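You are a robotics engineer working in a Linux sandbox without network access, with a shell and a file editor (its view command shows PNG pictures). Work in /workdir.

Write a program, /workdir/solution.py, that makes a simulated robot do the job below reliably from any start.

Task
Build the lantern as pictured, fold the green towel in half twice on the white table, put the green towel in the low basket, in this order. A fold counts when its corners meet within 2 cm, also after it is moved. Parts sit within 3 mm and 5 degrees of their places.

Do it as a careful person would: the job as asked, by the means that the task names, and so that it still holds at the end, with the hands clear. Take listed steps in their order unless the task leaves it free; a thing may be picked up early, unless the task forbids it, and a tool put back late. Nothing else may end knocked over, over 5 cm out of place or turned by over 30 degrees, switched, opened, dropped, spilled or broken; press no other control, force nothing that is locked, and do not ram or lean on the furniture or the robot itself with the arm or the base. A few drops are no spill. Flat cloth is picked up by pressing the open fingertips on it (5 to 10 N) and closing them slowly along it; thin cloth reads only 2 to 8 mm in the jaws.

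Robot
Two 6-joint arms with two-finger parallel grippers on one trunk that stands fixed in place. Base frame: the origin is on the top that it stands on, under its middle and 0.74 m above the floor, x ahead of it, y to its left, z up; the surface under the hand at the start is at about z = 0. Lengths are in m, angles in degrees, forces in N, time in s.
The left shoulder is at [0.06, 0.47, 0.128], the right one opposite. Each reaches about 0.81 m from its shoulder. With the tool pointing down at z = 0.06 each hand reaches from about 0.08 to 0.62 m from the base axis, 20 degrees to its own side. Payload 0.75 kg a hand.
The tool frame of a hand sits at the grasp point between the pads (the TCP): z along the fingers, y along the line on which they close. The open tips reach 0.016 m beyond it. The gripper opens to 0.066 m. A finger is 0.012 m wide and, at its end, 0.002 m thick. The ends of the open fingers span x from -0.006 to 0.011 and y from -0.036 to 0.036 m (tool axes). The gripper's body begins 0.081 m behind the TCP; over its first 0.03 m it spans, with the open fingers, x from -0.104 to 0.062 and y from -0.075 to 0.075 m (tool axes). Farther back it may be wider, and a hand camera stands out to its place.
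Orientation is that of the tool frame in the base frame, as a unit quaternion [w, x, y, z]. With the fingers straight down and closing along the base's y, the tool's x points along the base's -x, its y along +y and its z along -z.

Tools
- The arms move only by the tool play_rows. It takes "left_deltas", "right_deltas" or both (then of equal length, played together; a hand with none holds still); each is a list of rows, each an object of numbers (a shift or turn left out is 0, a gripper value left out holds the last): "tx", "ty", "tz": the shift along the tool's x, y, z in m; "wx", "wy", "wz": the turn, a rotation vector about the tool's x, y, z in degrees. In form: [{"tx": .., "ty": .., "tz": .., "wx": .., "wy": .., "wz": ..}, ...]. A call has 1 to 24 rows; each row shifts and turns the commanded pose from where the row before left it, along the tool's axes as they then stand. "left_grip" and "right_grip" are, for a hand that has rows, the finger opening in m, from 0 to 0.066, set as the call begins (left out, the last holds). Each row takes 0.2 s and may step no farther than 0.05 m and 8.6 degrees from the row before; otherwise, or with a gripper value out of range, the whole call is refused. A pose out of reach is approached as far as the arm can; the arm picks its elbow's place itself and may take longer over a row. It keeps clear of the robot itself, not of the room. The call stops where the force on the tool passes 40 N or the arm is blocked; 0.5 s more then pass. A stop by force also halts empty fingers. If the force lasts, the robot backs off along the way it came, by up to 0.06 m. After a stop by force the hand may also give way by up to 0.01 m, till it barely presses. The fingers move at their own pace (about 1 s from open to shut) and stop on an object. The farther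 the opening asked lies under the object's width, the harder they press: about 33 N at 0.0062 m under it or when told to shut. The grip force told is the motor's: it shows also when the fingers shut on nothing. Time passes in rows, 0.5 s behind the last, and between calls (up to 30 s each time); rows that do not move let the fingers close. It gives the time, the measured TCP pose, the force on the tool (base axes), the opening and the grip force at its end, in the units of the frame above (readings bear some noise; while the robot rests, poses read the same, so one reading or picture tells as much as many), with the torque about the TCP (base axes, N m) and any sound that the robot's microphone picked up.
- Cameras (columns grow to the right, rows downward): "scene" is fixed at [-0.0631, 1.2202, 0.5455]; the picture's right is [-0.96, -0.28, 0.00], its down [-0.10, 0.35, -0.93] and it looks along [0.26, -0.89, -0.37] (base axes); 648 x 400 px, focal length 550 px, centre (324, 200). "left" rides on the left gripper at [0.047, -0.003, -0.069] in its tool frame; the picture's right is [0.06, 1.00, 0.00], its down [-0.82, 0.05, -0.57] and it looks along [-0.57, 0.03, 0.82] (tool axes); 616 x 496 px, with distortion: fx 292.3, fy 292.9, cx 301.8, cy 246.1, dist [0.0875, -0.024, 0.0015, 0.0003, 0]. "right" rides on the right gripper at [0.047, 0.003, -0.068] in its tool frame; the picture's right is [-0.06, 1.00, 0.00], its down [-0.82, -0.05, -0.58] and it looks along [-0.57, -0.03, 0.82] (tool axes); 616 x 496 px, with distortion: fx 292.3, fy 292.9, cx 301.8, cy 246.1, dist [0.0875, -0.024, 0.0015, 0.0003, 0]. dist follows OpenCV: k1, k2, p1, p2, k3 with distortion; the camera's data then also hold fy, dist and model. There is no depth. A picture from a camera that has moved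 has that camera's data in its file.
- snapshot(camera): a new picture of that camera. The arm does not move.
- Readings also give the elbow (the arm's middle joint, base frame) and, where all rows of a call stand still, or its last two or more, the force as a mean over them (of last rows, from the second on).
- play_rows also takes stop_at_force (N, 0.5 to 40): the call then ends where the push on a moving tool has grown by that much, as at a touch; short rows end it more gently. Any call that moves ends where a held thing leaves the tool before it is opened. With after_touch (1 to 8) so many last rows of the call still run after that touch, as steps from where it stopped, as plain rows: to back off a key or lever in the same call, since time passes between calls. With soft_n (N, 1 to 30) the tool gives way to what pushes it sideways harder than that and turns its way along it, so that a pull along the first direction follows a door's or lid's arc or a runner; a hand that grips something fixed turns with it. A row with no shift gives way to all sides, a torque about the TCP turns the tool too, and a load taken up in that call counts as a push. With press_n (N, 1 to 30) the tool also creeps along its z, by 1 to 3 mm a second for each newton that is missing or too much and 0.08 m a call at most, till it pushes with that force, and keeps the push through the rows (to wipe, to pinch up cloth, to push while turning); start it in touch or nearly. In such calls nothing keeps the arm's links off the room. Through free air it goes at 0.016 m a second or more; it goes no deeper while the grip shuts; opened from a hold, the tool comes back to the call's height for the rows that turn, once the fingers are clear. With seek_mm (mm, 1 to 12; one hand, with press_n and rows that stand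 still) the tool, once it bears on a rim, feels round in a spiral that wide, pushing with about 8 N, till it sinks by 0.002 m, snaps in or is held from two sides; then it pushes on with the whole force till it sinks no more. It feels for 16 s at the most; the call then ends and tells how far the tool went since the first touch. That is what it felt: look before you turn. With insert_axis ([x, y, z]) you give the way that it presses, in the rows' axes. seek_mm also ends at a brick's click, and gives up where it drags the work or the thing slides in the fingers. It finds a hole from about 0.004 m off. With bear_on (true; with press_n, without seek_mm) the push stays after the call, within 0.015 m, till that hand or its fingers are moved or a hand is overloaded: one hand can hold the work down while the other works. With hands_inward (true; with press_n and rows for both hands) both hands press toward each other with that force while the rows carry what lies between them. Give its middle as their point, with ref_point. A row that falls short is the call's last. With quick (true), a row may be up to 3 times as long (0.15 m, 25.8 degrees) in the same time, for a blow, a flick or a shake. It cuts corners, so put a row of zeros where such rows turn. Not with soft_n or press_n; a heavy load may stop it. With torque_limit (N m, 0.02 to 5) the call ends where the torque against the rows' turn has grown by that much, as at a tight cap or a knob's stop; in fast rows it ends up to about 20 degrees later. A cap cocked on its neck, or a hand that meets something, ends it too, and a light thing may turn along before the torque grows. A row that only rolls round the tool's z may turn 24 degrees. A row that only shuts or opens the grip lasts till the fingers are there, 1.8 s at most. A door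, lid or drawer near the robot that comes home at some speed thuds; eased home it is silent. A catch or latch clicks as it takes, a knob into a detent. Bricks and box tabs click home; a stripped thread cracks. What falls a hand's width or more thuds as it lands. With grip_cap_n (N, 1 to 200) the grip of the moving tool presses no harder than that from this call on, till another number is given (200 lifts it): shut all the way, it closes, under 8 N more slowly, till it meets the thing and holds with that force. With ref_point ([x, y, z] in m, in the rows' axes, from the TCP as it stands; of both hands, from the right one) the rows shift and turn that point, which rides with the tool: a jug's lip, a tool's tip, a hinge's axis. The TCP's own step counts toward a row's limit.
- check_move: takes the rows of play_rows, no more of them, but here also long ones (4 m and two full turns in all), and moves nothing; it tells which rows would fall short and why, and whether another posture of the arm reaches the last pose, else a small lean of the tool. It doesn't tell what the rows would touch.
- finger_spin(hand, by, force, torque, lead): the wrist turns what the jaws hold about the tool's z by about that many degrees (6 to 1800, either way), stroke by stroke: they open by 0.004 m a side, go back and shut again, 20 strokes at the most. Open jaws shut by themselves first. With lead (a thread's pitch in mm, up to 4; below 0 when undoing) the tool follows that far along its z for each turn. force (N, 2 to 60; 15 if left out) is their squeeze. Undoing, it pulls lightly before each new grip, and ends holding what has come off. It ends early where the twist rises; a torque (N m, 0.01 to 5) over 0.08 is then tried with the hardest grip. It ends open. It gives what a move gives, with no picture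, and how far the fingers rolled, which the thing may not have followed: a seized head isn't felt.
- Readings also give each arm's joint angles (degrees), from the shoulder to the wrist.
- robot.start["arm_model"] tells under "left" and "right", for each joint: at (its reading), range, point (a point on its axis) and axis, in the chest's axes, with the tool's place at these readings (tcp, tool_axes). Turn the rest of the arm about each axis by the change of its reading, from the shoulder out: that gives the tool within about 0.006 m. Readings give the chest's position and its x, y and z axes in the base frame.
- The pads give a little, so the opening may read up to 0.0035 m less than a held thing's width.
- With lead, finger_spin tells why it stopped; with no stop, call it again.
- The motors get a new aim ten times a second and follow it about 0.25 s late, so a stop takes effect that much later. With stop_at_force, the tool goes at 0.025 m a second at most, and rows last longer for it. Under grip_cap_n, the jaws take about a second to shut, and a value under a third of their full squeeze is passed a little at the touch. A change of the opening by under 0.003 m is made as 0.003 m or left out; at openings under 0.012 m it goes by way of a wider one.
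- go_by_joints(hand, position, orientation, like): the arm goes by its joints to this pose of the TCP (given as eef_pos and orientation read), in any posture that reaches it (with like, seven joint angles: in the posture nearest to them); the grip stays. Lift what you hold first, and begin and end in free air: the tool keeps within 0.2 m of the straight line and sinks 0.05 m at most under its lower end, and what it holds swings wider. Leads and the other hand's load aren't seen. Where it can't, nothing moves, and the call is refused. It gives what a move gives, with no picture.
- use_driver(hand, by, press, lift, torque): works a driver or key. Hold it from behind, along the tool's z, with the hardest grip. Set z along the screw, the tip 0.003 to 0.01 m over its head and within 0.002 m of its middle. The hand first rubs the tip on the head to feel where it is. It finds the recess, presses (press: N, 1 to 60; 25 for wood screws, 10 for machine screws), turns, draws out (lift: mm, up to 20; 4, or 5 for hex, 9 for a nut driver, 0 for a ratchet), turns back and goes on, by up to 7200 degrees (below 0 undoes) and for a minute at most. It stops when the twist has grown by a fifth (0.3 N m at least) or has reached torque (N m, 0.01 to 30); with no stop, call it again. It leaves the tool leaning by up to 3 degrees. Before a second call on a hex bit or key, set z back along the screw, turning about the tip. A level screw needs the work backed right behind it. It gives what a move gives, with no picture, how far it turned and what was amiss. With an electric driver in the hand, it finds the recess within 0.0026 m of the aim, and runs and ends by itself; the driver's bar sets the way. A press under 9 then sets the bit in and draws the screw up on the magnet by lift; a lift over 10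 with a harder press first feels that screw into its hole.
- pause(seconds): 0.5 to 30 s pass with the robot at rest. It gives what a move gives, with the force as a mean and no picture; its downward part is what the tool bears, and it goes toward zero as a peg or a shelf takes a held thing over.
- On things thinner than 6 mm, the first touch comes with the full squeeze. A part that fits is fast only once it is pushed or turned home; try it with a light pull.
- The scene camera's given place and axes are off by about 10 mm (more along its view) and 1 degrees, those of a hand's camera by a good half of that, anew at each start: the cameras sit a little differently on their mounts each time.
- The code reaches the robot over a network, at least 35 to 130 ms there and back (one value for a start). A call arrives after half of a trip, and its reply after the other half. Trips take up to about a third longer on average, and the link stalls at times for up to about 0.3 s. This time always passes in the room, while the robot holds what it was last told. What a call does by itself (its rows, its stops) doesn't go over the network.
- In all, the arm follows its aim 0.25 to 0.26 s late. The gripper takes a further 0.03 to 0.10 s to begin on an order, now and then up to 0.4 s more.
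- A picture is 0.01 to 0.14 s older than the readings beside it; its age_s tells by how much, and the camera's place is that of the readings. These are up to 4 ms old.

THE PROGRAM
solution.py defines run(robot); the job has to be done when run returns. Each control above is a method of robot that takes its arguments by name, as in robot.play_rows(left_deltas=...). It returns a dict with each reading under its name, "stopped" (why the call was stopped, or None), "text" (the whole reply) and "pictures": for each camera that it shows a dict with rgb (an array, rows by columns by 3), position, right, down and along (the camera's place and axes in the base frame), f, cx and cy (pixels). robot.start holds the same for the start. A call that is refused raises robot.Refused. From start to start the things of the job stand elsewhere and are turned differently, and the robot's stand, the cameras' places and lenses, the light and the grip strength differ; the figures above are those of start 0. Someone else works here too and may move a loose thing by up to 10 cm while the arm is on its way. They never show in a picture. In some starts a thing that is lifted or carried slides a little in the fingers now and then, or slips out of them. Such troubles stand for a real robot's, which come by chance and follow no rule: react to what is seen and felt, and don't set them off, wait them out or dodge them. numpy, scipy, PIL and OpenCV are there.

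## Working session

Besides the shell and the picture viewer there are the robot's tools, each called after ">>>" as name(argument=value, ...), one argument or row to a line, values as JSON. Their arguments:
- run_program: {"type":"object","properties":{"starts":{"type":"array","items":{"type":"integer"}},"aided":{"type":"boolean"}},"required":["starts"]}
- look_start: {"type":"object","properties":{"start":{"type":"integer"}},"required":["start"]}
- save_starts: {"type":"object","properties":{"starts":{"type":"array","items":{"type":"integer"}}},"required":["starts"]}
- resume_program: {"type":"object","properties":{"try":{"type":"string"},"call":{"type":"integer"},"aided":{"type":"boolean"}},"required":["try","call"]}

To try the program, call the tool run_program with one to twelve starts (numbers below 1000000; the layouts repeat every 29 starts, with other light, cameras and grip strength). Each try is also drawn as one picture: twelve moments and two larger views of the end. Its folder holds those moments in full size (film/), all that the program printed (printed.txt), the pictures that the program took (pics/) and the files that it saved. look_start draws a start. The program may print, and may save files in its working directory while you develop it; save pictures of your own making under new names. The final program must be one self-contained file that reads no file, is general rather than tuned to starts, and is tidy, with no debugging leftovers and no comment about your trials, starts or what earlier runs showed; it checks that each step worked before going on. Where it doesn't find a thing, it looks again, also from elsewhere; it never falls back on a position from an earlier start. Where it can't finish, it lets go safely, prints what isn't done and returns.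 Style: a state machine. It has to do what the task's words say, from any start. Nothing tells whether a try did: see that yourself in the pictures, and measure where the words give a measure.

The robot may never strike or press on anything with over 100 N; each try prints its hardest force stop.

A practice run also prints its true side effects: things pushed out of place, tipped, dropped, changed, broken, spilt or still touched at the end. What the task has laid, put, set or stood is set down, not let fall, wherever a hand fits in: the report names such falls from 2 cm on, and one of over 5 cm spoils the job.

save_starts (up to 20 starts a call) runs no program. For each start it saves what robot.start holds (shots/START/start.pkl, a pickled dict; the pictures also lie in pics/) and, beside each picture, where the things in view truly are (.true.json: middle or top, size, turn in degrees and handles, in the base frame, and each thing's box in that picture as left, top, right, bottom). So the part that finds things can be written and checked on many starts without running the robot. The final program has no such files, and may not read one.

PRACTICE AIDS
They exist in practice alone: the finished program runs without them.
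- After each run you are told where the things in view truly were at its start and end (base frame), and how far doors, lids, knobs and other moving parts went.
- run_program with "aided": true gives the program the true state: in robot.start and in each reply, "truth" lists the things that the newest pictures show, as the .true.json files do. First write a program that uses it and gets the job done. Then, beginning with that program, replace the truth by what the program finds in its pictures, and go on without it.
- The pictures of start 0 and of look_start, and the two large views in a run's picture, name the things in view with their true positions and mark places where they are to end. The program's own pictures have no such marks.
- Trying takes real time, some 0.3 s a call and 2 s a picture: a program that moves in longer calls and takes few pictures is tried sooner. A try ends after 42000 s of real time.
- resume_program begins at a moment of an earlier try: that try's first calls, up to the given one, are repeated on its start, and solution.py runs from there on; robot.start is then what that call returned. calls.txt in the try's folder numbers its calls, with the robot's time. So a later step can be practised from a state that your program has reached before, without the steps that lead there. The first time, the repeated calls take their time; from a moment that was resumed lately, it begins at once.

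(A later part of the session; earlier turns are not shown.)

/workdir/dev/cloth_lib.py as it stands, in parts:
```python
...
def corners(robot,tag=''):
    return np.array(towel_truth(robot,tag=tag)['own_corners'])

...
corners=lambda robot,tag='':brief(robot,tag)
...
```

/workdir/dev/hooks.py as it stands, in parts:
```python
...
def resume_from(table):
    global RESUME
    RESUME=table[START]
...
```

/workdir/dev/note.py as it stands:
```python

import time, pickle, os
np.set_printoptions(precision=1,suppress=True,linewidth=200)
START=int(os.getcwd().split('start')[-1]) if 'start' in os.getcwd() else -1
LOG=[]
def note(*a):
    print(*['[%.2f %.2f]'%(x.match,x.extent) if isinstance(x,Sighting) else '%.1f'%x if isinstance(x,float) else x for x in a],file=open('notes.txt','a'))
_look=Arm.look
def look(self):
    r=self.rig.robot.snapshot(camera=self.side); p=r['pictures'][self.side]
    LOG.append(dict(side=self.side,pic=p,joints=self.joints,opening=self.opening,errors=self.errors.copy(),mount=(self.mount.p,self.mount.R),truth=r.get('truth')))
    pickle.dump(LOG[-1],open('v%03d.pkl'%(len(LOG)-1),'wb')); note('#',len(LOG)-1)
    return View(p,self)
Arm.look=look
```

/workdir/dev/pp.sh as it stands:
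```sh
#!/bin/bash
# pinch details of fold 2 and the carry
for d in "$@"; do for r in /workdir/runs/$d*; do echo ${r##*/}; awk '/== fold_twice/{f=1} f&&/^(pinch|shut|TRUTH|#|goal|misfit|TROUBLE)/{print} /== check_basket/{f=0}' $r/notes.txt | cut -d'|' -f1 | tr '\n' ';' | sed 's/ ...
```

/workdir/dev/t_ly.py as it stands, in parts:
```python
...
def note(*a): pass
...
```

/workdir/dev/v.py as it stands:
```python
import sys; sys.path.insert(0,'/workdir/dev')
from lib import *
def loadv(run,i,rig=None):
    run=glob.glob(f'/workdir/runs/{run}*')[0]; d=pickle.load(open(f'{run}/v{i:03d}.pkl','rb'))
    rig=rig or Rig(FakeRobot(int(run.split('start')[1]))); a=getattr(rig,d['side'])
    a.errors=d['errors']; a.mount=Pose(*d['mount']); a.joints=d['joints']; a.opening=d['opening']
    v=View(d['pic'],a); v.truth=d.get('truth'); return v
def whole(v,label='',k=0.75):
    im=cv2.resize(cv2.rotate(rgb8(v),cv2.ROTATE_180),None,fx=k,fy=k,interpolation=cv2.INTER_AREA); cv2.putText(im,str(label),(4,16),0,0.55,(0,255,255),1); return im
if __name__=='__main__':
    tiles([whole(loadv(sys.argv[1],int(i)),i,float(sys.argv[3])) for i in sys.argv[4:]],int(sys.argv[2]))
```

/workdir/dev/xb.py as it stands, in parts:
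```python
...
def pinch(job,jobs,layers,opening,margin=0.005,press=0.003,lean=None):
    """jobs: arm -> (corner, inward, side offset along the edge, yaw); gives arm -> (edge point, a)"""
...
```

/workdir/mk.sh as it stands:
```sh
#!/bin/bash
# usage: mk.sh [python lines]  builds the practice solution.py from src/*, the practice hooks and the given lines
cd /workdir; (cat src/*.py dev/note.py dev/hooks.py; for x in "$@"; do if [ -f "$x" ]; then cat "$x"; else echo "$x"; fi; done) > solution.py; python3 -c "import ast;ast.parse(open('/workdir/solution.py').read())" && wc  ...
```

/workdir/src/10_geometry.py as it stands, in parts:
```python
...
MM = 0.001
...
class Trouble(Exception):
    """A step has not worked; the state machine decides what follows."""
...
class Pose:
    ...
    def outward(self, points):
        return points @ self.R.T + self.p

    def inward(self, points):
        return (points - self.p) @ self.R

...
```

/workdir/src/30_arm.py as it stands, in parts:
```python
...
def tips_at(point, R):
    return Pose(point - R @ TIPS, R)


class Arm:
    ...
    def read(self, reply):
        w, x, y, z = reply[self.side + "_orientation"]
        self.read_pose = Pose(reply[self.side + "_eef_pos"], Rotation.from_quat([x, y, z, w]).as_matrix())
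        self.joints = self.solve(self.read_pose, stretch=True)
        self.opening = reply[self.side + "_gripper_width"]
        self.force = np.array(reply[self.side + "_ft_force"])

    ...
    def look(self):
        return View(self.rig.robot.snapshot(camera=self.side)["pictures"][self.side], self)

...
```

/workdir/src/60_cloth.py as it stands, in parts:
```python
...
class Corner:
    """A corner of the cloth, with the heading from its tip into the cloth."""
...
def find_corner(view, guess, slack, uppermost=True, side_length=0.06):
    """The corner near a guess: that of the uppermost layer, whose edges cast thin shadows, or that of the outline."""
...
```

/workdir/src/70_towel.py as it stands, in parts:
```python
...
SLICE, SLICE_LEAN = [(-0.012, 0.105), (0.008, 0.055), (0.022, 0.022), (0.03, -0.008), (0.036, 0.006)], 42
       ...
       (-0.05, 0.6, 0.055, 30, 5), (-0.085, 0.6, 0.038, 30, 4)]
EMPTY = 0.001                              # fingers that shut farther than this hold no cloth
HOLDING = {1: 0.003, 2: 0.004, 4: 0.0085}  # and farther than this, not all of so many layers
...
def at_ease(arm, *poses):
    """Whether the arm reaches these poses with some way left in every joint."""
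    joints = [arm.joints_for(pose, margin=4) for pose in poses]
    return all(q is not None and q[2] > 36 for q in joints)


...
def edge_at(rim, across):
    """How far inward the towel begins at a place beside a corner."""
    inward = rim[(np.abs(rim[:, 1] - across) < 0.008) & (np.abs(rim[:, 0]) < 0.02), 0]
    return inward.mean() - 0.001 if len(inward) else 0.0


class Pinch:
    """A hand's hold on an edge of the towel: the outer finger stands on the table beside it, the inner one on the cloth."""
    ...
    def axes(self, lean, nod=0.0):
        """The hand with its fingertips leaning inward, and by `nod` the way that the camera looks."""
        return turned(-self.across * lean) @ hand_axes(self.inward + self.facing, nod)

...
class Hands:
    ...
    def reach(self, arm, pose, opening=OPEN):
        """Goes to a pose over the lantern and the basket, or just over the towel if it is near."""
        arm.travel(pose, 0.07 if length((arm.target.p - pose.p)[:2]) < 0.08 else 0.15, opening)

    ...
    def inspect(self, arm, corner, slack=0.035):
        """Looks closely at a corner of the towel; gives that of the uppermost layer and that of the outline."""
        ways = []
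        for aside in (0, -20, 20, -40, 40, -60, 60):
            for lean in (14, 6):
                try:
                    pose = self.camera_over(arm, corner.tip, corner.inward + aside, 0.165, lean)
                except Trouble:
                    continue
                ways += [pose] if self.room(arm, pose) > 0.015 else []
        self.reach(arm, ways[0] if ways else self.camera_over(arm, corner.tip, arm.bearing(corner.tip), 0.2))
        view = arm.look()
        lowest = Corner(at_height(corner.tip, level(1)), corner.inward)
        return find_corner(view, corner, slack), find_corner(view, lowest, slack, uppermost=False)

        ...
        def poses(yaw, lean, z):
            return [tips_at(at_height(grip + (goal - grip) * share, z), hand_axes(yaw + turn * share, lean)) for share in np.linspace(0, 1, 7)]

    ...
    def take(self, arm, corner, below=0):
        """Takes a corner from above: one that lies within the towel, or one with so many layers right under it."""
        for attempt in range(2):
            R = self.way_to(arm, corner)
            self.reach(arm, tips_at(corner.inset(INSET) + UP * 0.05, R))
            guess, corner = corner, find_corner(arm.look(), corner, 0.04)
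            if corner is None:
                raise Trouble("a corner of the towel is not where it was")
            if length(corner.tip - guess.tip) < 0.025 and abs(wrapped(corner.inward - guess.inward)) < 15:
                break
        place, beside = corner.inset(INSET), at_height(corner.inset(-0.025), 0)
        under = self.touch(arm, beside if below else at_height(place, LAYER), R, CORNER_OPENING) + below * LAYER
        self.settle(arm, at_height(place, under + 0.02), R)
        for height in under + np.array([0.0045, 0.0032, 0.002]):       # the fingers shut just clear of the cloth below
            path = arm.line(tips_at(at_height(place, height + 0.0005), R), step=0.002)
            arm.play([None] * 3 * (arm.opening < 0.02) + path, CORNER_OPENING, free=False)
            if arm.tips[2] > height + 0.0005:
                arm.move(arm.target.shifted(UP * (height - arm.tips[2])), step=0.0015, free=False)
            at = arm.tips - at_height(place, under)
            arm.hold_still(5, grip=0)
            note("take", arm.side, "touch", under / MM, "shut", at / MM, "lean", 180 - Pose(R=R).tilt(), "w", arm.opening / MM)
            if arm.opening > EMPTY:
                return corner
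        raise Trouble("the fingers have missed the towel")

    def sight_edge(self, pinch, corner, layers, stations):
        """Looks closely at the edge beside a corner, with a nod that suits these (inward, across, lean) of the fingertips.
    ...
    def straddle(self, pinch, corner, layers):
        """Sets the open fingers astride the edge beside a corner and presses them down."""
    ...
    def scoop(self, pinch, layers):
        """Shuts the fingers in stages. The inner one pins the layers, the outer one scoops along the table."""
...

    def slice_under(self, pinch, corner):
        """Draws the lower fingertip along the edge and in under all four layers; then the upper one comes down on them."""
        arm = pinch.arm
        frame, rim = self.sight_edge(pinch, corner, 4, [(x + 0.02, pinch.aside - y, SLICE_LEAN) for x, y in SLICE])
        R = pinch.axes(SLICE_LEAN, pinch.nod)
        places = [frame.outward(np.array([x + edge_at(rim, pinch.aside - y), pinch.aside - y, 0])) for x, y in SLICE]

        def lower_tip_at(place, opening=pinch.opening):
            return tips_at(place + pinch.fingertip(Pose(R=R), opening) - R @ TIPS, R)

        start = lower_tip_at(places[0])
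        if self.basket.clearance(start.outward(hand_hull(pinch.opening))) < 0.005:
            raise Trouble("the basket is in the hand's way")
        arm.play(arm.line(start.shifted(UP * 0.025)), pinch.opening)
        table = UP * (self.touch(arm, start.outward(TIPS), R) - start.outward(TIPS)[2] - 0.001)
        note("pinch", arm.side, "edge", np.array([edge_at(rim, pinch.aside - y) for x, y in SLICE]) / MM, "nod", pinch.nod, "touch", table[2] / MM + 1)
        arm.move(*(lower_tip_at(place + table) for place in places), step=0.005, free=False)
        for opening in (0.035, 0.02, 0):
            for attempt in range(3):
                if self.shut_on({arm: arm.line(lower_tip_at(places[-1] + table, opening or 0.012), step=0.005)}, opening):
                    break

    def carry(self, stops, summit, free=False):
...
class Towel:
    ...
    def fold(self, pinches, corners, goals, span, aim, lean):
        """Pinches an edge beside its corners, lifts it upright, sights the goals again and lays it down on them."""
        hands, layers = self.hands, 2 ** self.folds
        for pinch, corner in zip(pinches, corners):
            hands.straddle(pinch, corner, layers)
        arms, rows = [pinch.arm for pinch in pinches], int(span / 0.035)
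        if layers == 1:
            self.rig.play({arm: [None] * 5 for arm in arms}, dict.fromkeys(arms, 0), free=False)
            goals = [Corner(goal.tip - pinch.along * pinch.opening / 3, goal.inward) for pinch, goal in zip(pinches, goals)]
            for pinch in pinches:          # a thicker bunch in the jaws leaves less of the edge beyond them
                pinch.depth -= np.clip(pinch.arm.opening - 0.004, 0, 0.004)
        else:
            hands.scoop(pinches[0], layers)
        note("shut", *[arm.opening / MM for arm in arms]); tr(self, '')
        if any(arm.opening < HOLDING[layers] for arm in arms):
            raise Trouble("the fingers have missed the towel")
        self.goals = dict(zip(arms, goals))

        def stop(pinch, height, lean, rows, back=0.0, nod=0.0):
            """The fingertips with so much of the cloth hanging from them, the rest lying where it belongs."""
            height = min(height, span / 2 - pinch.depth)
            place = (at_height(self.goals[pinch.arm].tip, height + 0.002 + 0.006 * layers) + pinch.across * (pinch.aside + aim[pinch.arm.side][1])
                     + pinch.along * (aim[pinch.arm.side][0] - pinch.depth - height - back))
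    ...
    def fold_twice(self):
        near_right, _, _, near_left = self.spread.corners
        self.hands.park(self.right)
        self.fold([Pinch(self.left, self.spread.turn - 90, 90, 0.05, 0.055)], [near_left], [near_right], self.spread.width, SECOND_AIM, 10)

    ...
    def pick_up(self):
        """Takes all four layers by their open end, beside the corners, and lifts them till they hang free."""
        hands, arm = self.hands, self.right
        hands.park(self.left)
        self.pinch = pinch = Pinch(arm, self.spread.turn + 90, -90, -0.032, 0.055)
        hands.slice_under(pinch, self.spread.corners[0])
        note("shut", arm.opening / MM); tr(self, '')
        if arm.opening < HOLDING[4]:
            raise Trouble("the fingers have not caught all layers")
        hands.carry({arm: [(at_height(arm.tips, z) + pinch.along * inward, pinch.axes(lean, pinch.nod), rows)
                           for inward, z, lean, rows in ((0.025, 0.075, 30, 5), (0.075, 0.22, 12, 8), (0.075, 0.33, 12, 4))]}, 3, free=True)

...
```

```bash
cd /workdir && python3 dev/st.py 106 && grep -n -A12 "== fold_once" runs/106_start213/notes.txt | head -60
```

```text
start209 ! open(l0.0 l0.0 l0.0 !the fingers have missed the towe! 18) let_(18) open(l3.7 18) open(r4.3 11) slid(10)
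   fold_once@320 F11 F11 w6.7/4.5 g-5,-2 g2,-1 | 1-0 0,-6 2-3 -1,-9 top 20  seen 1,1 0,-3  seen 2,-8 4,-8
   fold_twice@366 F-0 w9.2 g-0,-2 | 0,-6 2,-23 0,-4 MAX 23 top 43  seen -5,26 -3,5 slid(42)
   pick_up_towel@421 F1 w9.5 | 0,2 -2,3 -7,19 MAX 20 top 373
   lay_in_basket@440  | -3,-1 -16,-6 4,3 MAX 21 top 47 END end
start210  open(l3.6 18) open(r4.2 10) slid(10)
   fold_once@265 F2 F9 w3.9/4.2 g-16,2 g-0,-1 | 1-0 8,-7 2-3 -1,-10 top 20  seen 6,0 9,-6  seen 1,-10 3,-7
   fold_twice@313 F12 w11.4 g-8,5 | 7,-7 1,-13 -1,-3 MAX 13 top 40  seen -4,17 -4,7
   pick_up_towel@346 F1 w10.5 | 6,1 -2,10 -3,24 MAX 24 top 370
   lay_in_basket@366  | -6,-9 -5,-2 5,5 MAX 17 top 43 END end
start211 !! open(l3.5 18) open(r5.4 10) slid(10)
   fold_once@280 F5 F6 w8.6/4.9 g-8,5 g-2,-3 | 1-0 -1,-5 2-3 0,-8 top 18  seen 1,2 1,-3  seen 0,-7 3,-6
   fold_twice@327 F3 w10.8 g-2,-4 | -1,-5 6,-21 1,-4 MAX 21 top 40  seen -4,23 2,4 slid(40)
   pick_up_towel@378 F2 w10.3 | -4,-1 -2,5 -11,19 MAX 21 top 373
   lay_in_basket@396  | -2,0 -16,-11 1,1 MAX 20 top 44 END end
start212 ! open(l0.0 l3.5 18) open(r5.5 9) slid(10)
   fold_once@303 F10 F11 w2.7/6.2 !the fingers have missed the towe! | 1-0 255,13 2-3 260,-7 top 38 let_(12) slid(9)
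   fold_once@360 F9 F11 w8.2/4.7 g-11,5 g-2,-2 | 1-0 5,-14 2-3 -8,-17 top 22  seen -1,1 4,-14  seen -6,-15 -4,-17
   open_fold@402 r6.2 l7.0 | 224,-2 261,443 4,455 MAX 514 top 42 slid(42) slid(42)
   fold_once@489 F13 F12 w11.3/5.9 g-11,5 g1,-1 | 1-0 -32,8 2-3 -32,1 top 28  seen 1,1 -28,11  seen -2,-1 -28,4 END end
start213 !! open(l5.1 18) open(r0.0 r0.0 r0.0 !the fingers have missed the towe! 18) let_(19) open(r5.8 20) slid(11)
   fold_once@315 !a corner of the towel is not whe! | 1-0 292,-1 2-3 295,0 top 11 let_(11)
   fold_once@328 !a corner of the towel is not whe! | 1-0 292,-1 2-3 295,0 top 11 let_(11)
   fold_once@341 !a corner of the towel is not whe! | 1-0 292,-1 2-3 295,0 top 11 let_(11)
   fold_once@354 !a corner of the towel is not whe! | 1-0 292,-1 2-3 295,0 top 11 let_(11)
   fold_once@367 !a corner of the towel is not whe! | 1-0 292,-1 2-3 295,0 top 11 let_(11)
   fold_once@380 !a corner of the towel is not whe! | 1-0 292,-1 2-3 295,0 top 11 let_(11) END end
start214 !!! open(l3.4 18) open(r3.8 10) slid(10)
   fold_once@303 F6 F10 w4.2/4.2 g-8,-0 g-1,-2 | 1-0 -3,-5 2-3 -2,-8 top 21  seen 0,-1 1,-6  seen -1,-6 1,-6
   fold_twice@355 F6 w11.5 g-5,-3 | -5,-6 -8,-11 -9,1 MAX 13 top 36  seen -1,21 -4,13 slid(36)
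   pick_up_towel@409 F1 w9.9 | -14,14 -18,18 -19,30 MAX 35 top 372
   lay_in_basket@427  | -4,2 -4,5 7,10 MAX 13 top 40 END end
start215 !! open(l0.0 l0.8 l4.8 18) open(r5.6 10) slid(10)
   fold_once@349 F6 F10 w4.2/3.9 g-12,1 g-1,0 | 1-0 -5,-7 2-3 -3,-7 top 24  seen -1,-1 -3,-5  seen -1,-5 1,-6 slid(23)
   fold_twice@419 F-2 w9.0 g2,1 | -6,-7 -8,-15 -7,2 MAX 17 top 43  seen 0,25 -1,8
   pick_up_towel@453 F2 w9.5 | -12,7 -13,9 -10,23 MAX 25 top 377
   lay_in_basket@470  | -6,4 -1,5 17,9 MAX 23 top 41 END end
start216 !! open(l3.5 18) open(r4.0 25) slid(13)
   fold_once@276 F5 F12 w7.7/4.0 g-9,-0 g1,-6 | 1-0 0,-5 2-3 -1,-9 top 20  seen 0,1 -2,-2  seen 1,-6 3,-6
   fold_twice@324 F6 w9.1 g-2,-4 | 0,-6 2,-24 -1,-6 MAX 24 top 43  seen -5,27 -2,6
   pick_up_towel@355 F1 w9.9 | 0,2 -1,3 -5,18 MAX 18 top 372
   lay_in_basket@374  | -2,-1 -18,-4 0,4 MAX 19 top 44 END end
start217 !!!!!! open(l5.5 18) open(r4.8 10) slid(10)
   fold_once@347 F11 F11 w3.8/4.1 g-2,-7 g-1,-10 | 1-0 -2,-3 2-3 -5,-7 top 23  seen 2,0 -3,-3  seen -2,-5 2,-7
   fold_twice@395 F7 w8.6 g-5,-6 | -4,-4 -6,-20 -1,1 MAX 21 top 43  seen 5,26 3,10 slid(43)
   pick_up_towel@448 F1 w9.4 | -10,0 -11,2 -8,17 MAX 18 top 377
   lay_in_basket@465  | -5,7 -13,4 8,5 MAX 21 top 44 END end
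start221  open(l3.8 18) open(r3.8 11) slid(10)
   fold_once@249 F3 F8 w2.5/4.2 !the fingers have missed the towe! | 1-0 261,11 2-3 260,-5 top 39 let_(11)
   fold_once@289 F7 F10 w6.1/4.2 g-14,2 g-9,-6 | 1-0 -2,-4 2-3 1,-4 top 19  seen 1,0 -1,-1  seen 2,-4 4,-4
   fold_twice@336 F0 w8.9 g0,-5 | -1,-4 4,-20 1,-1 MAX 20 top 43  seen -5,20 -2,10
   pick_up_towel@366 F2 w9.7 | -6,0 -5,5 -8,18 MAX 19 top 371
   lay_in_basket@385  | -9,-1 -12,-7 7,1 MAX 20 top 49 END end
start222 ! open(l3.2 18) open(r3.8 11) slid(10)
   fold_once@313 F8 F10 w3.8/6.3 g-5,1 g1,-3 | 1-0 -1,-3 2-3 8,-5 top 16  seen -1,2 1,-2  seen 8,-3 9,-5
   fold_twice@353 F-3 w9.8 g-2,-1 | -1,-2 9,-8 -1,4 MAX 15 top 38  seen -2,8 -2,14
   pick_up_towel@380 F3 w9.8 | -4,-4 2,2 -6,16 MAX 20 top 365
   lay_in_basket@398  | -11,-2 0,-7 16,1 MAX 27 top 44 END end
start229 !! open(l3.6 18) open(r3.2 8) slid(9)
   fold_once@299 !a corner of the towel is not whe! | 1-0 292,-4 2-3 294,-3 top 9 let_(9)
   fold_once@312 !a corner of the towel is not whe! | 1-0 292,-4 2-3 294,-3 top 9 let_(9)
   fold_once@325 !a corner of the towel is not whe! | 1-0 292,-4 2-3 294,-3 top 9 let_(9)
   fold_once@338 !a corner of the towel is not whe! | 1-0 292,-4 2-3 294,-3 top 9 let_(9)
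   fold_once@351 !a corner of the towel is not whe! | 1-0 292,-4 2-3 294,-3 top 9 let_(9)
   fold_once@364 !a corner of the towel is not whe! | 1-0 292,-4 2-3 294,-3 top 9 let_(9)
   fold_once@377 !a corner of the towel is not whe! | 1-0 292,-4 2-3 294,-3 top 9 let_(9) END end
223:== fold_once call 315 real 585
224-# 87
225-corner [479.1  -8.2] 538.5 451.5 0.00 0.99
226-TROUBLE a corner of the towel is not where it was
227-TRUTH 185,-10,3 477,-11,11 471,446,3 176,446,8 | rel -286,-456 6,-457 -295,0 | out 176,446,8 185,-10,3 477,-11,11 471,446,3 top 11 open 1.00
228-== let_go call 318 real 589
229-TRUTH 185,-10,3 477,-11,11 471,446,3 176,446,8 | rel -286,-456 6,-457 -295,0 | out 176,446,8 185,-10,3 477,-11,11 471,446,3 top 11 open 1.00
230-== look_at_towel call 319 real 589
231-# 88
232-# 89
233-# 90
234-# 91
235-spread 0 1351.2 [329.5 216.5] 0.3 [185.8 -10.1] [482.1 -20.2] [472.2 448.1] [177.9 448.2]
236:== fold_once call 328 real 599
237-# 92
238-corner [480.1  -4.2] 550.5 454.5 0.16 0.96
239-TROUBLE a corner of the towel is not where it was
240-TRUTH 185,-10,3 477,-11,11 471,446,3 176,446,8 | rel -286,-456 6,-457 -295,0 | out 176,446,8 185,-10,3 477,-11,11 471,446,3 top 11 open 1.00
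241-== let_go call 331 real 603
242-TRUTH 185,-10,3 477,-11,11 471,446,3 176,446,8 | rel -286,-456 6,-457 -295,0 | out 176,446,8 185,-10,3 477,-11,11 471,446,3 top 11 open 1.00
243-== look_at_towel call 332 real 603
244-# 93
245-# 94
246-# 95
247-# 96
248-spread 0 1352.2 [329.5 216.5] 0.3 [185.8 -10.1] [482.1 -20.2] [472.2 448.1] [177.9 448.2]
249:== fold_once call 341 real 613
250-# 97
251-corner [477.1  -8.2] 539.0 449.0 0.00 1.00
252-TROUBLE a corner of the towel is not where it was
253-TRUTH 185,-10,3 477,-11,11 471,446,3 176,446,8 | rel -286,-456 6,-457 -295,0 | out 176,446,8 185,-10,3 477,-11,11 471,446,3 top 11 open 1.00
254-== let_go call 344 real 617
255-TRUTH 185,-10,3 477,-11,11 471,446,3 176,446,8 | rel -286,-456 6,-457 -295,0 | out 176,446,8 185,-10,3 477,-11,11 471,446,3 top 11 open 1.00
256-== look_at_towel call 345 real 618
257-# 98
258-# 99
259-# 100
260-# 101
261-spread 0 1352.6 [329.5 217. ] 0.4 [185.8 -10.1] [482.1 -18.2] [472.2 448.1] [177.9 448.2]
262:== fold_once call 354 real 628
263-# 102
264-corner [479.1  -8.2] 538.5 451.5 0.00 0.99
265-TROUBLE a corner of the towel is not where it was
266-TRUTH 185,-10,3 477,-11,11 471,446,3 176,446,8 | rel -286,-456 6,-457 -295,0 | out 176,446,8 185,-10,3 477,-11,11 471,446,3 top 11 open 1.00
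267-== let_go call 357 real 632
268-TRUTH 185,-10,3 477,-11,11 471,446,3 176,446,8 | rel -286,-456 6,-457 -295,0 | out 176,446,8 185,-10,3 477,-11,11 471,446,3 top 11 open 1.00
269-== look_at_towel call 358 real 632
270-# 103
271-# 104
272-# 105
273-# 106
274-spread 0 1350.7 [329.5 217. ] 0.4 [185.8 -10.1] [482.1 -18.2] [472.2 448.1] [177.9 448.2]
275:== fold_once call 367 real 643
276-# 107
277-corner [480.1  -2.2] 562.5 454.5 0.05 0.95
278-TROUBLE a corner of the towel is not where it was
279-TRUTH 185,-10,3 477,-11,11 471,446,3 176,446,8 | rel -286,-456 6,-457 -295,0 | out 176,446,8 185,-10,3 477,-11,11 471,446,3 top 11 open 1.00
280-== let_go call 370 real 647
281-TRUTH 185,-10,3 477,-11,11 471,446,3 176,446,8 | rel -286,-456 6,-457 -295,0 | out 176,446,8 185,-10,3 477,-11,11 471,446,3 top 11 open 1.00
282-== look_at_towel call 371 real 647
```

```bash
cd /workdir && python3 dev/v.py 106_start213 2 0.9 87 92 && cp out/m.png out/a.png; grep -n -B1 -A3 "== fold_once" runs/106_start229/notes.txt | head -20; cat src/30_arm.py
```

```text
215-spread 0 1345.1 [330.  220.5] 0.8 [189.8  -6.1] [484.1 -14.2] [470.1 452.1] [175.9 450.1]
216:== fold_once call 299 real 503
217-# 89
218-corner [479.1  -6.2] 539.0 452.0 0.00 0.99
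219-TROUBLE a corner of the towel is not where it was
--
228-spread 0 1343.4 [331.5 220. ] 0.8 [191.8  -8.1] [484.1 -14.2] [472.1 452.1] [177.9 450.1]
229:== fold_once call 312 real 516
230-# 94
231-corner [479.1  -8.2] 539.0 452.0 0.00 0.99
232-TROUBLE a corner of the towel is not where it was
--
241-spread 0 1343.9 [331.  219.5] 0.8 [191.8  -8.1] [484.1 -14.2] [472.1 450.1] [175.9 450.1]
242:== fold_once call 325 real 530
243-# 99
244-corner [479.1  -6.2] 539.0 452.0 -0.00 0.99
245-TROUBLE a corner of the towel is not where it was
--
254-spread 0 1340.9 [330.5 220.5] 1.1 [191.9  -8.1] [484.1 -12.1] [470.1 452.1] [175.9 450.1]
255:== fold_once call 338 real 544

# ---------------------------------------------------------------- arms

UPPER_ARM, FOREARM, HAND = np.array([0.05955, 0.0, 0.3]), 0.3, 0.1998
JOINT_LIMITS = np.array([[-172, -100, 22, -100, 12, -170], [172, 67, 174, 100, 122, 170]])
ELBOW_LIMIT = -0.575                                       # there may be a wall on the right
FRICTION = np.array([0.17, 0.17, 0.4, 0.2, 0.22, 0.15])    # how far each joint trails its command, degrees
SHOULDER_FRICTION, SHOULDER_SAG = 1.1, 2.45                # more of it, and sag, for each metre of reach
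STILL = dict.fromkeys(("tx", "ty", "tz", "wx", "wy", "wz"), 0.0)
OPEN = 0.066
TIPS = np.array([0.0025, 0.0, 0.016])                      # between the fingertips, tool frame


def tips_at(point, R):
    return Pose(point - R @ TIPS, R)


class Arm:
    """One arm: its kinematics, its calibration and its moves. Poses are true poses unless named otherwise."""

    def __init__(self, rig, side):
        self.rig, self.side = rig, side
        start = rig.robot.start
        self.shoulder = np.add(start["arm_model"][side]["point"][1], start["chest position"])
        self.errors = np.zeros(12)         # joint offsets; shift and turn of the hand on the wrist (mm, degrees)
        self.tint = np.ones(3)             # the white table as this hand's camera shows it
        self.read(start)
        picture = start["pictures"][side]
        axes = Rotation.from_matrix(np.c_[picture["right"], picture["down"], picture["along"]]).as_matrix()
        self.mount = self.read_pose.inverse() * Pose(picture["position"], axes)
        self.restart()

    def read(self, reply):
        w, x, y, z = reply[self.side + "_orientation"]
        self.read_pose = Pose(reply[self.side + "_eef_pos"], Rotation.from_quat([x, y, z, w]).as_matrix())
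        self.joints = self.solve(self.read_pose, stretch=True)
        self.opening = reply[self.side + "_gripper_width"]
        self.force = np.array(reply[self.side + "_ft_force"])

    def chain(self, joints):
        upper = about_z(joints[0]) @ about_y(joints[1])
        fore = upper @ about_y(joints[2])
        R = fore @ about_z(joints[3]) @ about_y(joints[4]) @ about_z(joints[5])
        return Pose(self.shoulder + upper @ UPPER_ARM + fore[:, 2] * FOREARM + R[:, 2] * HAND, R)

    def solve(self, pose, stretch=False):
        """Joint angles, elbow up, for a pose as the arm reads it; None beyond its reach."""
        wrist = pose.p - pose.R[:, 2] * HAND - self.shoulder
        upper, skew = length(UPPER_ARM), np.arctan2(UPPER_ARM[0], UPPER_ARM[2])
        cosine = (wrist @ wrist - upper ** 2 - FOREARM ** 2) / (2 * upper * FOREARM)
        if abs(cosine) > 1 and not stretch:
            return None
        bend = np.arccos(np.clip(cosine, -1, 1))
        lift = (np.arctan2(length(wrist[:2]), wrist[2]) - skew
                - np.arctan2(FOREARM * np.sin(bend), upper + FOREARM * np.cos(bend)))
        waist, lift, elbow = heading(wrist), np.degrees(lift), np.degrees(bend + skew)
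        M = (about_z(waist) @ about_y(lift + elbow)).T @ pose.R
        return np.array([waist, lift, elbow, heading(M[:, 2]), np.degrees(np.arccos(np.clip(M[2, 2], -1, 1))),
                         heading([-M[2, 0], M[2, 1]])])

    def true_pose(self, joints, errors=None):
        errors = self.errors if errors is None else errors
        return self.chain(joints + errors[:6]) * Pose.of(errors[6:])

    def joints_for(self, pose, margin=0.0):
        """The readings at which the hand truly has this pose; None where it cannot."""
        joints = self.solve(pose * Pose.of(self.errors[6:]).inverse())
        if joints is None:
            return None
        joints = joints - self.errors[:6]
        elbow = self.shoulder + about_z(joints[0]) @ about_y(joints[1]) @ UPPER_ARM
        free = (JOINT_LIMITS[0] + margin < joints).all() and (joints < JOINT_LIMITS[1] - margin).all() and elbow[1] > ELBOW_LIMIT
        return joints if free else None

    def reaches(self, *poses):
        return all(self.joints_for(pose) is not None for pose in poses)

    @property
    def pose(self):
        return self.true_pose(self.joints)

    @property
    def tips(self):
        return self.pose.outward(TIPS)

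    @property
    def target(self):
        return self.true_pose(self.aim)

    def bearing(self, point):
        return heading(np.asarray(point)[:2] - self.shoulder[:2])

    def needs(self, pose):
        joints = self.joints_for(pose)
        if joints is None:
            raise Trouble(f"the {self.side} hand cannot reach {pose.p.round(3)}")
        return joints

    def swing(self, pose, pace=1.0, start=None):
        """Joint angles, row by row, of an arc about the shoulder to this pose."""
        start, goal = self.aim if start is None else start, self.needs(pose)
        first, last = (self.chain(np.r_[0, q[1:]]).p - self.shoulder for q in (start, goal))
        travel = length(last - first) + np.radians(abs(goal[0] - start[0])) * max(first[0], last[0])
        turn = np.abs(goal - start)
        spin = abs(goal[0] - start[0] - goal[5] + start[5]) + turn[3] + abs((goal - start)[[1, 2, 4]].sum())
        count = int(max(travel / 0.04, spin / 7.5, turn.max() / 12) / pace) + 1
        path = []
        for share in np.linspace(0, 1, count + 1)[1:-1]:
            joints = start + (goal - start) * share
            place = self.shoulder + about_z(joints[0]) @ (first + (last - first) * share)
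            path.append(self.solve(Pose(place, self.chain(joints).R), stretch=True))
        return path + [goal]

    def line(self, *poses, step=0.02, start=None):
        """Joint angles, row by row, of straight lines through these poses."""
        start, path = start or self.target, []
        for pose in poses:
            count = int(max(length(pose.p - start.p) / step, length(turn_of(start.R.T @ pose.R)) / 7.5)) + 1
            path += [self.needs(start.toward(pose, (i + 1) / count)) for i in range(count)]
            start = pose
        return path

    def rows_to(self, joints):
        """Rows to these joint angles; the command leads each joint by its friction."""
        reach = length((self.chain(joints).p - self.shoulder)[:2])
        friction = FRICTION + np.eye(6)[1] * SHOULDER_FRICTION * reach
        self.lead = np.clip(self.lead + 8 * (joints - self.aim), -friction, friction)
        self.aim = joints
        start, goal = self.command, self.chain(joints + self.lead - np.eye(6)[1] * SHOULDER_SAG * (reach - 0.24))
        whole = start.inverse() * goal
        count = int(max(length(whole.p) / 0.049, length(turn_of(whole.R)) / 8.5)) + 1
        rows = []
        for i in range(count):
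            pose = start.toward(goal, (i + 1) / count)
            step = self.command.inverse() * pose
            shift, turn = step.p.round(4), turn_of(step.R).round(2)       # as finely as the robot takes them
            rows.append(dict(zip(STILL, map(float, np.r_[shift, turn]))))
            self.command = self.command * Pose(shift, turned(turn))
        return rows

    def restart(self):
        """After a stop the robot's command starts afresh from where the hand is."""
        self.command, self.aim, self.lead, self.trust = self.read_pose, self.joints, np.zeros(6), 1.0

    def follow_press(self):
        """A call with a set push moves the command along the fingers, to somewhat beyond the touch."""
        along = self.read_pose.R[:, 2]
        self.command = self.command.shifted(along * ((self.read_pose.p - self.chain(self.aim).p) @ along + 0.01))
        self.aim, self.trust = self.joints, 1.0

    def learn(self):
        """A hand that has come to rest off its aim in free air tells where the command really is."""
        aim = self.chain(self.aim)
        self.command = aim.toward(self.read_pose, self.trust) * aim.inverse() * self.command
        self.trust = max(0.5, self.trust * 0.7)

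    def play(self, path, grip=None, **options):
        return self.rig.play({self: path}, {self: grip}, **options)

    def go(self, pose, grip=None, pace=1.0):
        return self.play(self.swing(pose, pace), grip)

    def move(self, *poses, step=0.02, **options):
        return self.play(self.line(*poses, step=step), **options)

    def hold_still(self, rows, grip=None, **options):
        return self.play([None] * rows, grip, free=False, **options)

    def above(self, pose, height):
        """The pose with the fingertips raised to this height, drawn in where the reach ends."""
        lifted = pose.shifted(UP * max(0.0, height - pose.outward(TIPS)[2]))
        for inward in np.arange(0, 0.2, 0.01) if lifted.p[2] > pose.p[2] else []:
            drawn_in = lifted.shifted(-direction(self.bearing(pose.p)) * inward)
            if self.reaches(drawn_in) and self.needs(drawn_in)[2] > 32:
                return drawn_in
        return pose

    def rise(self, height):
        """Rows that bring the fingertips up to this height."""
        start = self.target
        top = self.above(start, height)
        return self.line(top, step=0.03) if top.p[2] > start.p[2] + 0.005 else []

    def travel(self, pose, height, grip=None):
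        """Goes to a pose with the fingertips at least this high on the way."""
        above = self.above(pose, height)
        path = self.rise(height)
        path += self.swing(above, start=path[-1] if path else None)
        if above.p[2] > pose.p[2]:
            path += self.line(pose, step=0.025, start=above)
        return self.play(path, grip)

    def ease_down(self, pose, drop):
        """Rows that come straight down onto a pose; each joint ends from the same side every time."""
        top, start = pose.shifted(UP * drop), self.target
        path = self.line(start.shifted(UP * max(0.0, top.p[2] - start.p[2])), top, step=0.008)
        side = np.where(self.needs(pose) - path[-1] < -0.02, -1, 1)
        return path + [path[-1] - side * [0.3, 0, 0, 0.5, 0, 0], path[-1], path[-1]] + self.line(pose, step=0.002, start=top)

    def look(self):
        return View(self.rig.robot.snapshot(camera=self.side)["pictures"][self.side], self)

    def get_to_know_camera(self, views):
        self.mount = find_mount(views, self.mount)
        self.tint = np.median([view.white / view.white[1] for view in views], axis=0)

    def viewpoint(self, place, spot, twist=0.0):
        """The hand at `place` with `spot` in the part of the picture that the fingers leave free."""
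        sight = spot - place - UP * 0.06
        lean = np.degrees(np.arctan2(length(sight[:2]) + 0.04, -sight[2])) - 24
        return Pose(place, turned(unit(sight) * twist) @ hand_axes(heading(sight), lean))


class Rig:
    """Both arms and the calls that move them."""

    def __init__(self, robot):
        self.robot = robot
        self.left, self.right = Arm(self, "left"), Arm(self, "right")

    def play(self, paths, grips, free=True, **options):
        """Plays paths of joint angles together; None is a row that stands still."""
        todo = {arm: list(path) for arm, path in paths.items()}
        while any(todo.values()):
            rows = {arm: [] for arm in todo}
            while any(todo.values()) and max(map(len, rows.values())) < 21:
                for arm, path in todo.items():
                    joints = path.pop(0) if path else None
                    rows[arm] += [STILL] if joints is None else arm.rows_to(joints)
                for some in rows.values():
                    some += [STILL] * (max(map(len, rows.values())) - len(some))
            call = {arm.side + "_deltas": some for arm, some in rows.items()}
            call.update({arm.side + "_grip": float(np.clip(grip, 0, OPEN)) for arm, grip in grips.items() if grip is not None})
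            reply = self.robot.play_rows(**call, **options)
            self.left.read(reply)
            self.right.read(reply)
            cut_short = reply["stopped"] or any("out of reach" in key for key in reply)
            for arm in todo:
                if cut_short:
                    arm.restart()
                elif "press_n" in options:
                    arm.follow_press()
                elif free and not any(todo.values()):
                    arm.learn()
            if reply["stopped"] and "stop_at_force" not in options:
                raise (Slip if "left the tool" in reply["stopped"] else Trouble)(reply["stopped"].split(";")[0])
            if cut_short:
                break
        return reply
```

View /workdir/out/a.png

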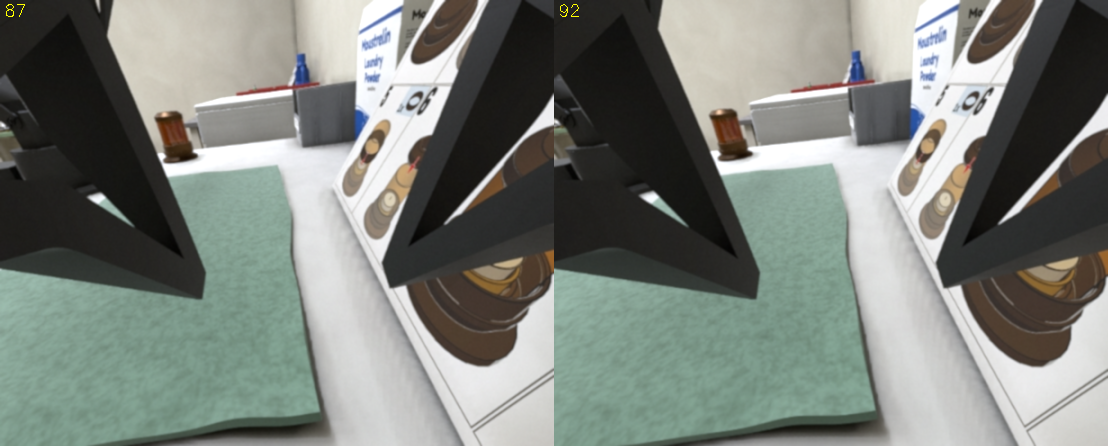

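```bash
cd /workdir && dev/pp.sh 106_start209 106_start210 106_start214 106_start215 106_start221 106_start222 | cut -c1-220
```

```text
106_start209
# 96; off -0.5 a 50.4 side 50.2 [ 1. -2.8 -0.5];shut 9.2;
     189,-164,3 189,-170,8 211,274,11 225,279,3 ;# 97;goal left [-0. -2.];
     189,-165,3 189,-171,8 191,-188,15 189,-169,20 ;# 98;# 99;# 100;# 101;misfit left [-5. 26.] [-3. 5.];
     198,-142,3 198,-149,8 201,-165,14 198,-146,20 ;# 102;# 103;# 104; edge [ 8.7 4.2 -0.3 -1.3 -1. ] nod -3 touch 1.2;shut 9.5;
     208,-145,11 209,-150,22 206,-156,42 200,-143,38 ;
     213,-67,342 213,-65,354 211,-64,373 206,-48,365 ;# 105;# 106;
     326,-347,44 325,-344,53 317,-347,74 334,-342,71 ;
     308,-340,7 305,-341,12 292,-346,18 312,-337,24 ;
106_start210
# 83; off 2.4 a 49.8 side 50.0 [-3.4 3. 12. ];shut 11.4;
     188,-152,3 195,-158,7 203,283,14 216,287,3 ;# 84;goal left [-8. 5.];
     188,-152,3 195,-159,7 189,-165,14 187,-155,20 ;# 85;# 86;# 87;misfit left [-4. 17.] [-4.1 7.1];# 88; edge [ 5. 1.5 -0.9 -1.4 -1.2] nod -3 touch 1.1;shut 10.5;
     189,-151,12 195,-155,21 187,-151,41 184,-140,48 ;
     189,-64,346 195,-63,358 187,-54,370 186,-40,369 ;# 89;# 90;
     295,-381,40 297,-388,59 299,-382,73 312,-377,76 ;
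     279,-379,7 273,-388,12 274,-381,18 284,-374,23 ;
106_start214
# 93; off -0.5 a 51.1 side 50.6 [ 1.3 -1. 5.5];shut 11.5;
     193,-185,3 190,-190,17 200,256,14 212,259,3 ;# 94;goal left [-5. -3.];
     193,-186,3 188,-192,9 185,-197,15 184,-185,21 ;# 95;# 96;# 97;misfit left [-1. 21.] [-4.1 13.1];
     213,-147,3 209,-153,9 207,-158,15 204,-145,21 ;# 98;# 99;# 100; edge [ 4.5 1.6 -0.5 -0.7 -0.6] nod 0 touch 1.0;shut 9.9;
     211,-145,10 205,-148,20 200,-152,29 197,-142,31 ;
     211,-68,341 197,-54,354 193,-50,365 192,-38,363 ;# 101;# 102;
     265,-397,41 268,-391,54 264,-392,68 273,-387,68 ;
     251,-393,7 247,-391,13 247,-388,19 258,-383,25 ;
106_start215
# 104; off -0.9 a 50.3 side 51.2 [-0.9 1. -2. ];shut 9.0;
     192,-160,3 186,-166,13 209,276,11 218,276,3 ;# 105;goal left [2. 1.];
     192,-160,3 186,-167,11 184,-175,18 185,-158,21 ;# 106;# 107;# 108;misfit left [ 0. 25.] [-1.1 8.1];# 109; edge [ 3.1 0.9 -2.2 -1.1 -1.2] nod -3 touch 2.3;shut 9.5;
     204,-163,12 189,-161,32 188,-166,44 190,-148,45 ;
     201,-75,351 189,-68,365 188,-66,377 191,-52,368 ;# 110;# 111;
     254,-403,50 256,-393,67 254,-393,79 272,-396,76 ;
     225,-396,7 219,-392,16 224,-391,21 242,-387,24 ;
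106_start221
# 85; off -0.0 a 50.0 side 50.6 [ 0.7 -0.4 0.5];shut 8.9;
     197,-109,3 196,-112,8 215,328,14 225,328,3 ;# 86;goal left [ 0. -5.];
     197,-109,3 196,-113,9 201,-129,16 198,-110,20 ;# 87;# 88;# 89;misfit left [-5. 20.] [-2. 10.];# 90; edge [ 5.5 1.9 -0.7 -1.8 -1.7] nod 0 touch 1.5;shut 9.7;
     205,-111,14 201,-115,23 205,-121,42 201,-105,39 ;
     208,-35,341 202,-35,352 203,-30,371 200,-17,363 ;# 91;# 92;# 93;
     284,-300,46 283,-296,57 284,-302,79 300,-300,74 ;
     265,-294,7 256,-295,12 253,-301,19 272,-293,24 ;
106_start222
# 98; off 0.2 a 49.6 side 50.7 [-0.1 0.3 -3. ];shut 9.8;
     191,1,3 190,-2,9 206,424,31 215,441,3 ;# 99;goal left [-2. -1.];
     191,0,3 190,-2,9 200,-8,15 190,4,20 ;# 100;# 101;# 102;misfit left [-2. 8.] [-2.1 14.1];# 103; edge [ 3. -2. -4.3 -3.1 -4.5] nod -3 touch 3.4;shut 9.8;
     185,4,11 180,3,26 187,12,44 179,20,44 ;
     182,87,324 178,83,340 184,89,353 176,103,354 ;# 104;# 105;# 106;
     277,-174,49 276,-173,65 282,-184,75 304,-181,72 ;
     244,-172,7 233,-174,11 244,-179,19 260,-171,24 ;
```

```bash
cd /workdir && cp -r src bak_src_14 && cat dev/p_ly.py && python3 - <<'E'
import re
p='src/70_towel.py'; s=open(p).read()
old=s[s.index("        for attempt in range(2):\n            lookout = frame.outward"):s.index("            view = arm.look()\n            guess, corner = corner, find_corner(view, Corner(at_height")]
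new='''        def poses(nod):
            lookout = frame.outward(np.array([0.01, np.clip(pinch.aside, -0.02, 0.02), 0])) - pinch.axes(0, max(nod, 0))[:, 2] * 0.08
            places = [(lookout, lean)] + [(frame.outward(np.array([x, y, 0])), tilt) for x, y, tilt in stations]
            return [tips_at(place, pinch.axes(tilt, nod)) for place, tilt in places]

        for attempt in range(2):
            nods = [nod for nod in range(-30, 31, 3) if at_ease(arm, *poses(nod))]
            if not nods:
                raise Trouble("an edge of the towel is out of reach")
            pinch.nod = min(nods, key=abs)
            self.reach(arm, poses(pinch.nod)[0])
'''
s=s.replace(old,"\n"+new)
old=s[s.index("    def slice_under"):s.index("        def lower_tip_at")]
new='''    def slice_under(self, pinch, corner, layers):
        """Draws the lower fingertip along the edge and in under all layers; then the upper one comes down on them."""
        arm, way = pinch.arm, [(x, pinch.aside + np.sign(pinch.aside) * y) for x, y in SLICE]
        frame, rim = self.sight_edge(pinch, corner, layers, [(x + 0.02, y, SLICE_LEAN) for x, y in way])
        R = pinch.axes(SLICE_LEAN, pinch.nod)
        places = [frame.outward(np.array([x + edge_at(rim, y), y, 0])) for x, y in way]

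'''
s=s.replace(old,new)
s=s.replace('np.array([edge_at(rim, pinch.aside - y) for x, y in SLICE]) / MM','np.array([edge_at(rim, y) for x, y in way]) / MM')
s=s.replace('''lower_tip_at(places[-1] + table, opening or 0.012), step=0.005)}, opening):
                    break
''','''lower_tip_at(places[-1] + table, opening or 0.003 * layers), step=0.005)}, opening):
                    break
        pinch.depth, pinch.aside = frame.inward(arm.tips)[:2] - [edge_at(rim, way[-1][1]), 0]
        note("hold", pinch.depth / MM, pinch.aside / MM)
''')
s=s.replace("hands.slice_under(pinch, self.spread.corners[0])","hands.slice_under(pinch, self.spread.corners[0], 4)")
s=s.replace('''        for pinch, corner in zip(pinches, corners):
            hands.straddle(pinch, corner, layers)
''','''        for pinch, corner in zip(pinches, corners):
            (hands.straddle if layers == 1 else hands.slice_under)(pinch, corner, layers)
''')
s=s.replace('''        else:
            hands.scoop(pinches[0], layers)
''','')
s=s.replace("Pinch(self.left, self.spread.turn - 90, 90, 0.05, 0.055)","Pinch(self.left, self.spread.turn - 90, 90, ASIDE2, 0.055)")
s=s.replace('EMPTY = 0.001 ','ASIDE2 = 0.042\nEMPTY = 0.001 ')
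open(p,'w').write(s)
E
cat > dev/p_s2.py <<'E'
resume_from({209:('106_start209',366),210:('106_start210',313),211:('106_start211',327),214:('106_start214',355),215:('106_start215',419),216:('106_start216',324),217:('106_start217',395),221:('106_start221',336),222:('106_start222',353),213:('106_start213',315),229:('106_start229',299)})
E
./mk.sh dev/p_s2.py "BAIL=2" "MEND=False"; ls runs | tail -14
```

```text
resume_from({205:('102_start205',115),191:('093_start191',173),203:('102_start203',294)})
def PATCH(job): job.lantern.stood_at=job.lantern.places[job.parts[0]]; job.setbacks=0
UNTIL='find_basket'
2248 solution.py
104_start191
105_start203
106_start209
106_start210
106_start211
106_start212
106_start213
106_start214
106_start215
106_start216
106_start217
106_start221
106_start222
106_start229
```

>>> resume_program(
  try="106_start209",
  call=366,
  aided=true,
)

```text
start 209: the program ran to its end; ended at 791 s after 89 calls; force stops 0; side effects: none; picture: runs/107_start209/film.png
truly, at the start (base frame, m): lantern foot middle [0.349, 0.245, 0.015], turned 161.0 degrees; lantern cup middle [0.264, 0.349, 0.007], turned 180.0 degrees; lantern tealight middle [0.23, 0.44, 0.009], turned -58.0 degrees; lantern glass middle [0.45, 0.496, 0.035], turned 28.0 degrees; lantern band middle [0.503, 0.371, 0.008], turned 5.0 degrees; lantern crown middle [0.37, 0.379, 0.013], turned -78.0 degrees; green towel middle [0.371, -0.062, 0.004], its own corners [[0.237, -0.296, 0.003], [0.378, -0.171, 0.008], [0.489, 0.18, 0.003], [0.402, -0.003, 0.008]], 81% lying open; white table top [0.35, -0.05, 0.0], turned -90.0 degrees; low basket top [0.432, -0.413, 0.004], turned -90.0 degrees; leaflet middle [0.635, -0.053, 0.133], turned -92.0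 degrees; laundry powder box middle [0.7, 0.3, 0.118], turned -90.0 degrees
truly, at the end (base frame, m): lantern foot middle [0.33, 0.49, 0.015], turned -157.0 degrees; lantern glass middle [0.33, 0.491, 0.059], turned -21.0 degrees; lantern band middle [0.33, 0.491, 0.032], turned 103.0 degrees; lantern crown middle [0.33, 0.492, 0.1], turned -47.0 degrees; green towel middle [0.419, -0.406, 0.016], its own corners [[0.306, -0.354, 0.007], [0.305, -0.352, 0.012], [0.291, -0.356, 0.017], [0.31, -0.346, 0.024]], 28% lying open; white table top [0.35, -0.05, 0.0], turned -90.0 degrees; low basket top [0.432, -0.413, 0.004], turned -90.0 degrees; low basket middle [0.432, -0.413, 0.034], turned -90.0 degrees; parts bin middle [0.395, -0.61, 0.063], turned -90.0 degrees; lid middle [0.7, -0.4, 0.249], turned -90.0 degrees; parts bin middle [0.65, 0.51, 0.063], turned -90.0 degrees; fabric softener middle [0.7, -0.4, 0.132], turned -90.0 degrees; laundry powder box middle [0.7, 0.3, 0.118], turned -90.0 degrees
Done.
```

>>> resume_program(
  try="106_start216",
  call=324,
  aided=true,
)

```text
start 216: the program ran to its end; ended at 676 s after 88 calls; force stops 0; side effects: none; picture: runs/108_start216/film.png
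truly, at the start (base frame, m): lantern foot middle [0.314, 0.181, 0.015], turned -98.0 degrees; lantern cup middle [0.3, 0.396, 0.007], turned 127.0 degrees; lantern tealight middle [0.38, 0.299, 0.009], turned 3.0 degrees; lantern glass middle [0.47, 0.228, 0.035], turned -88.0 degrees; lantern band middle [0.474, 0.323, 0.008], turned -30.0 degrees; lantern crown middle [0.202, 0.253, 0.013], turned -41.0 degrees; green towel middle [0.387, -0.113, 0.004], its own corners [[0.254, -0.347, 0.003], [0.395, -0.222, 0.008], [0.505, 0.129, 0.003], [0.418, -0.054, 0.008]], 81% lying open; white table top [0.35, -0.1, 0.0], turned -90.0 degrees; low basket top [0.399, -0.453, 0.004], turned -90.0 degrees; laundry powder box middle [0.7, 0.25, 0.118], turned -90.0 degrees; leaflet middle [0.648, -0.105, 0.133], turned -93.0 degrees; parts bin middle [0.65, 0.46, 0.063], turned -90.0 degrees
truly, at the end (base frame, m): lantern foot middle [0.406, 0.432, 0.015], turned -56.0 degrees; lantern glass middle [0.407, 0.432, 0.059], turned -63.0 degrees; lantern band middle [0.407, 0.431, 0.032], turned -14.0 degrees; lantern crown middle [0.407, 0.433, 0.1], turned 9.0 degrees; green towel middle [0.401, -0.45, 0.02], its own corners [[0.487, -0.363, 0.029], [0.283, -0.397, 0.007], [0.268, -0.39, 0.01], [0.291, -0.379, 0.015]], 29% lying open; white table top [0.35, -0.1, 0.0], turned -90.0 degrees; low basket top [0.399, -0.453, 0.004], turned -90.0 degrees; low basket middle [0.399, -0.453, 0.034], turned -90.0 degrees; parts bin middle [0.395, -0.66, 0.063], turned -90.0 degrees; parts bin middle [0.65, 0.46, 0.063], turned -90.0 degrees; fabric softener middle [0.7, -0.45, 0.132], turned -90.0 degrees
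Done.
```

>>> resume_program(
  try="106_start213",
  call=315,
  aided=true,
)

```text
start 213: the program ran to its end; ended at 573 s after 19 calls; force stops 0; side effects: fresh towel is still touched; picture: runs/109_start213/film.png
truly, at the start (base frame, m): lantern foot middle [0.25, 0.448, 0.015], turned -96.0 degrees; lantern cup middle [0.178, 0.316, 0.007], turned -46.0 degrees; lantern tealight middle [0.347, 0.595, 0.009], turned -167.0 degrees; lantern glass middle [0.366, 0.498, 0.035], turned 93.0 degrees; lantern band middle [0.582, 0.506, 0.008], turned 28.0 degrees; lantern crown middle [0.403, 0.371, 0.013], turned 5.0 degrees; green towel middle [0.371, 0.088, 0.004], its own corners [[0.238, -0.146, 0.003], [0.378, -0.021, 0.008], [0.489, 0.33, 0.003], [0.402, 0.147, 0.008]], 81% lying open; white table top [0.35, 0.1, 0.0], turned -90.0 degrees; low basket top [0.367, -0.256, 0.004], turned -89.0 degrees; low basket middle [0.367, -0.256, 0.034], turned -89.0 degrees; leaflet middle [0.631, 0.076, 0.133], turned -93.0 degrees; laundry powder box middle [0.7, 0.45, 0.118], turned -90.0 degrees
truly, at the end (base frame, m): lantern glass middle [0.222, 0.634, 0.059], turned 130.0 degrees; lantern band middle [0.223, 0.634, 0.032], turned -138.0 degrees; lantern crown middle [0.222, 0.635, 0.1], turned 64.0 degrees; green towel middle [0.34, 0.221, 0.004], its own corners [[0.199, -0.011, 0.003], [0.459, -0.007, 0.026], [0.458, 0.441, 0.005], [0.198, 0.449, 0.008]], 96% lying open; white table top [0.35, 0.1, 0.0], turned -90.0 degrees; low basket top [0.367, -0.256, 0.004], turned -89.0 degrees; leaflet middle [0.633, 0.076, 0.133], turned -93.0 degrees; laundry powder box middle [0.7, 0.45, 0.118], turned -90.0 degrees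; low basket middle [0.367, -0.256, 0.034], turned -89.0 degrees; parts bin middle [0.65, 0.66, 0.063], turned -90.0 degrees; fabric softener middle [0.7, -0.25, 0.132], turned -90.0 degrees; lid middle [0.7, -0.25, 0.249], turned -90.0 degrees
fold_once: the fingers have missed the towel
```

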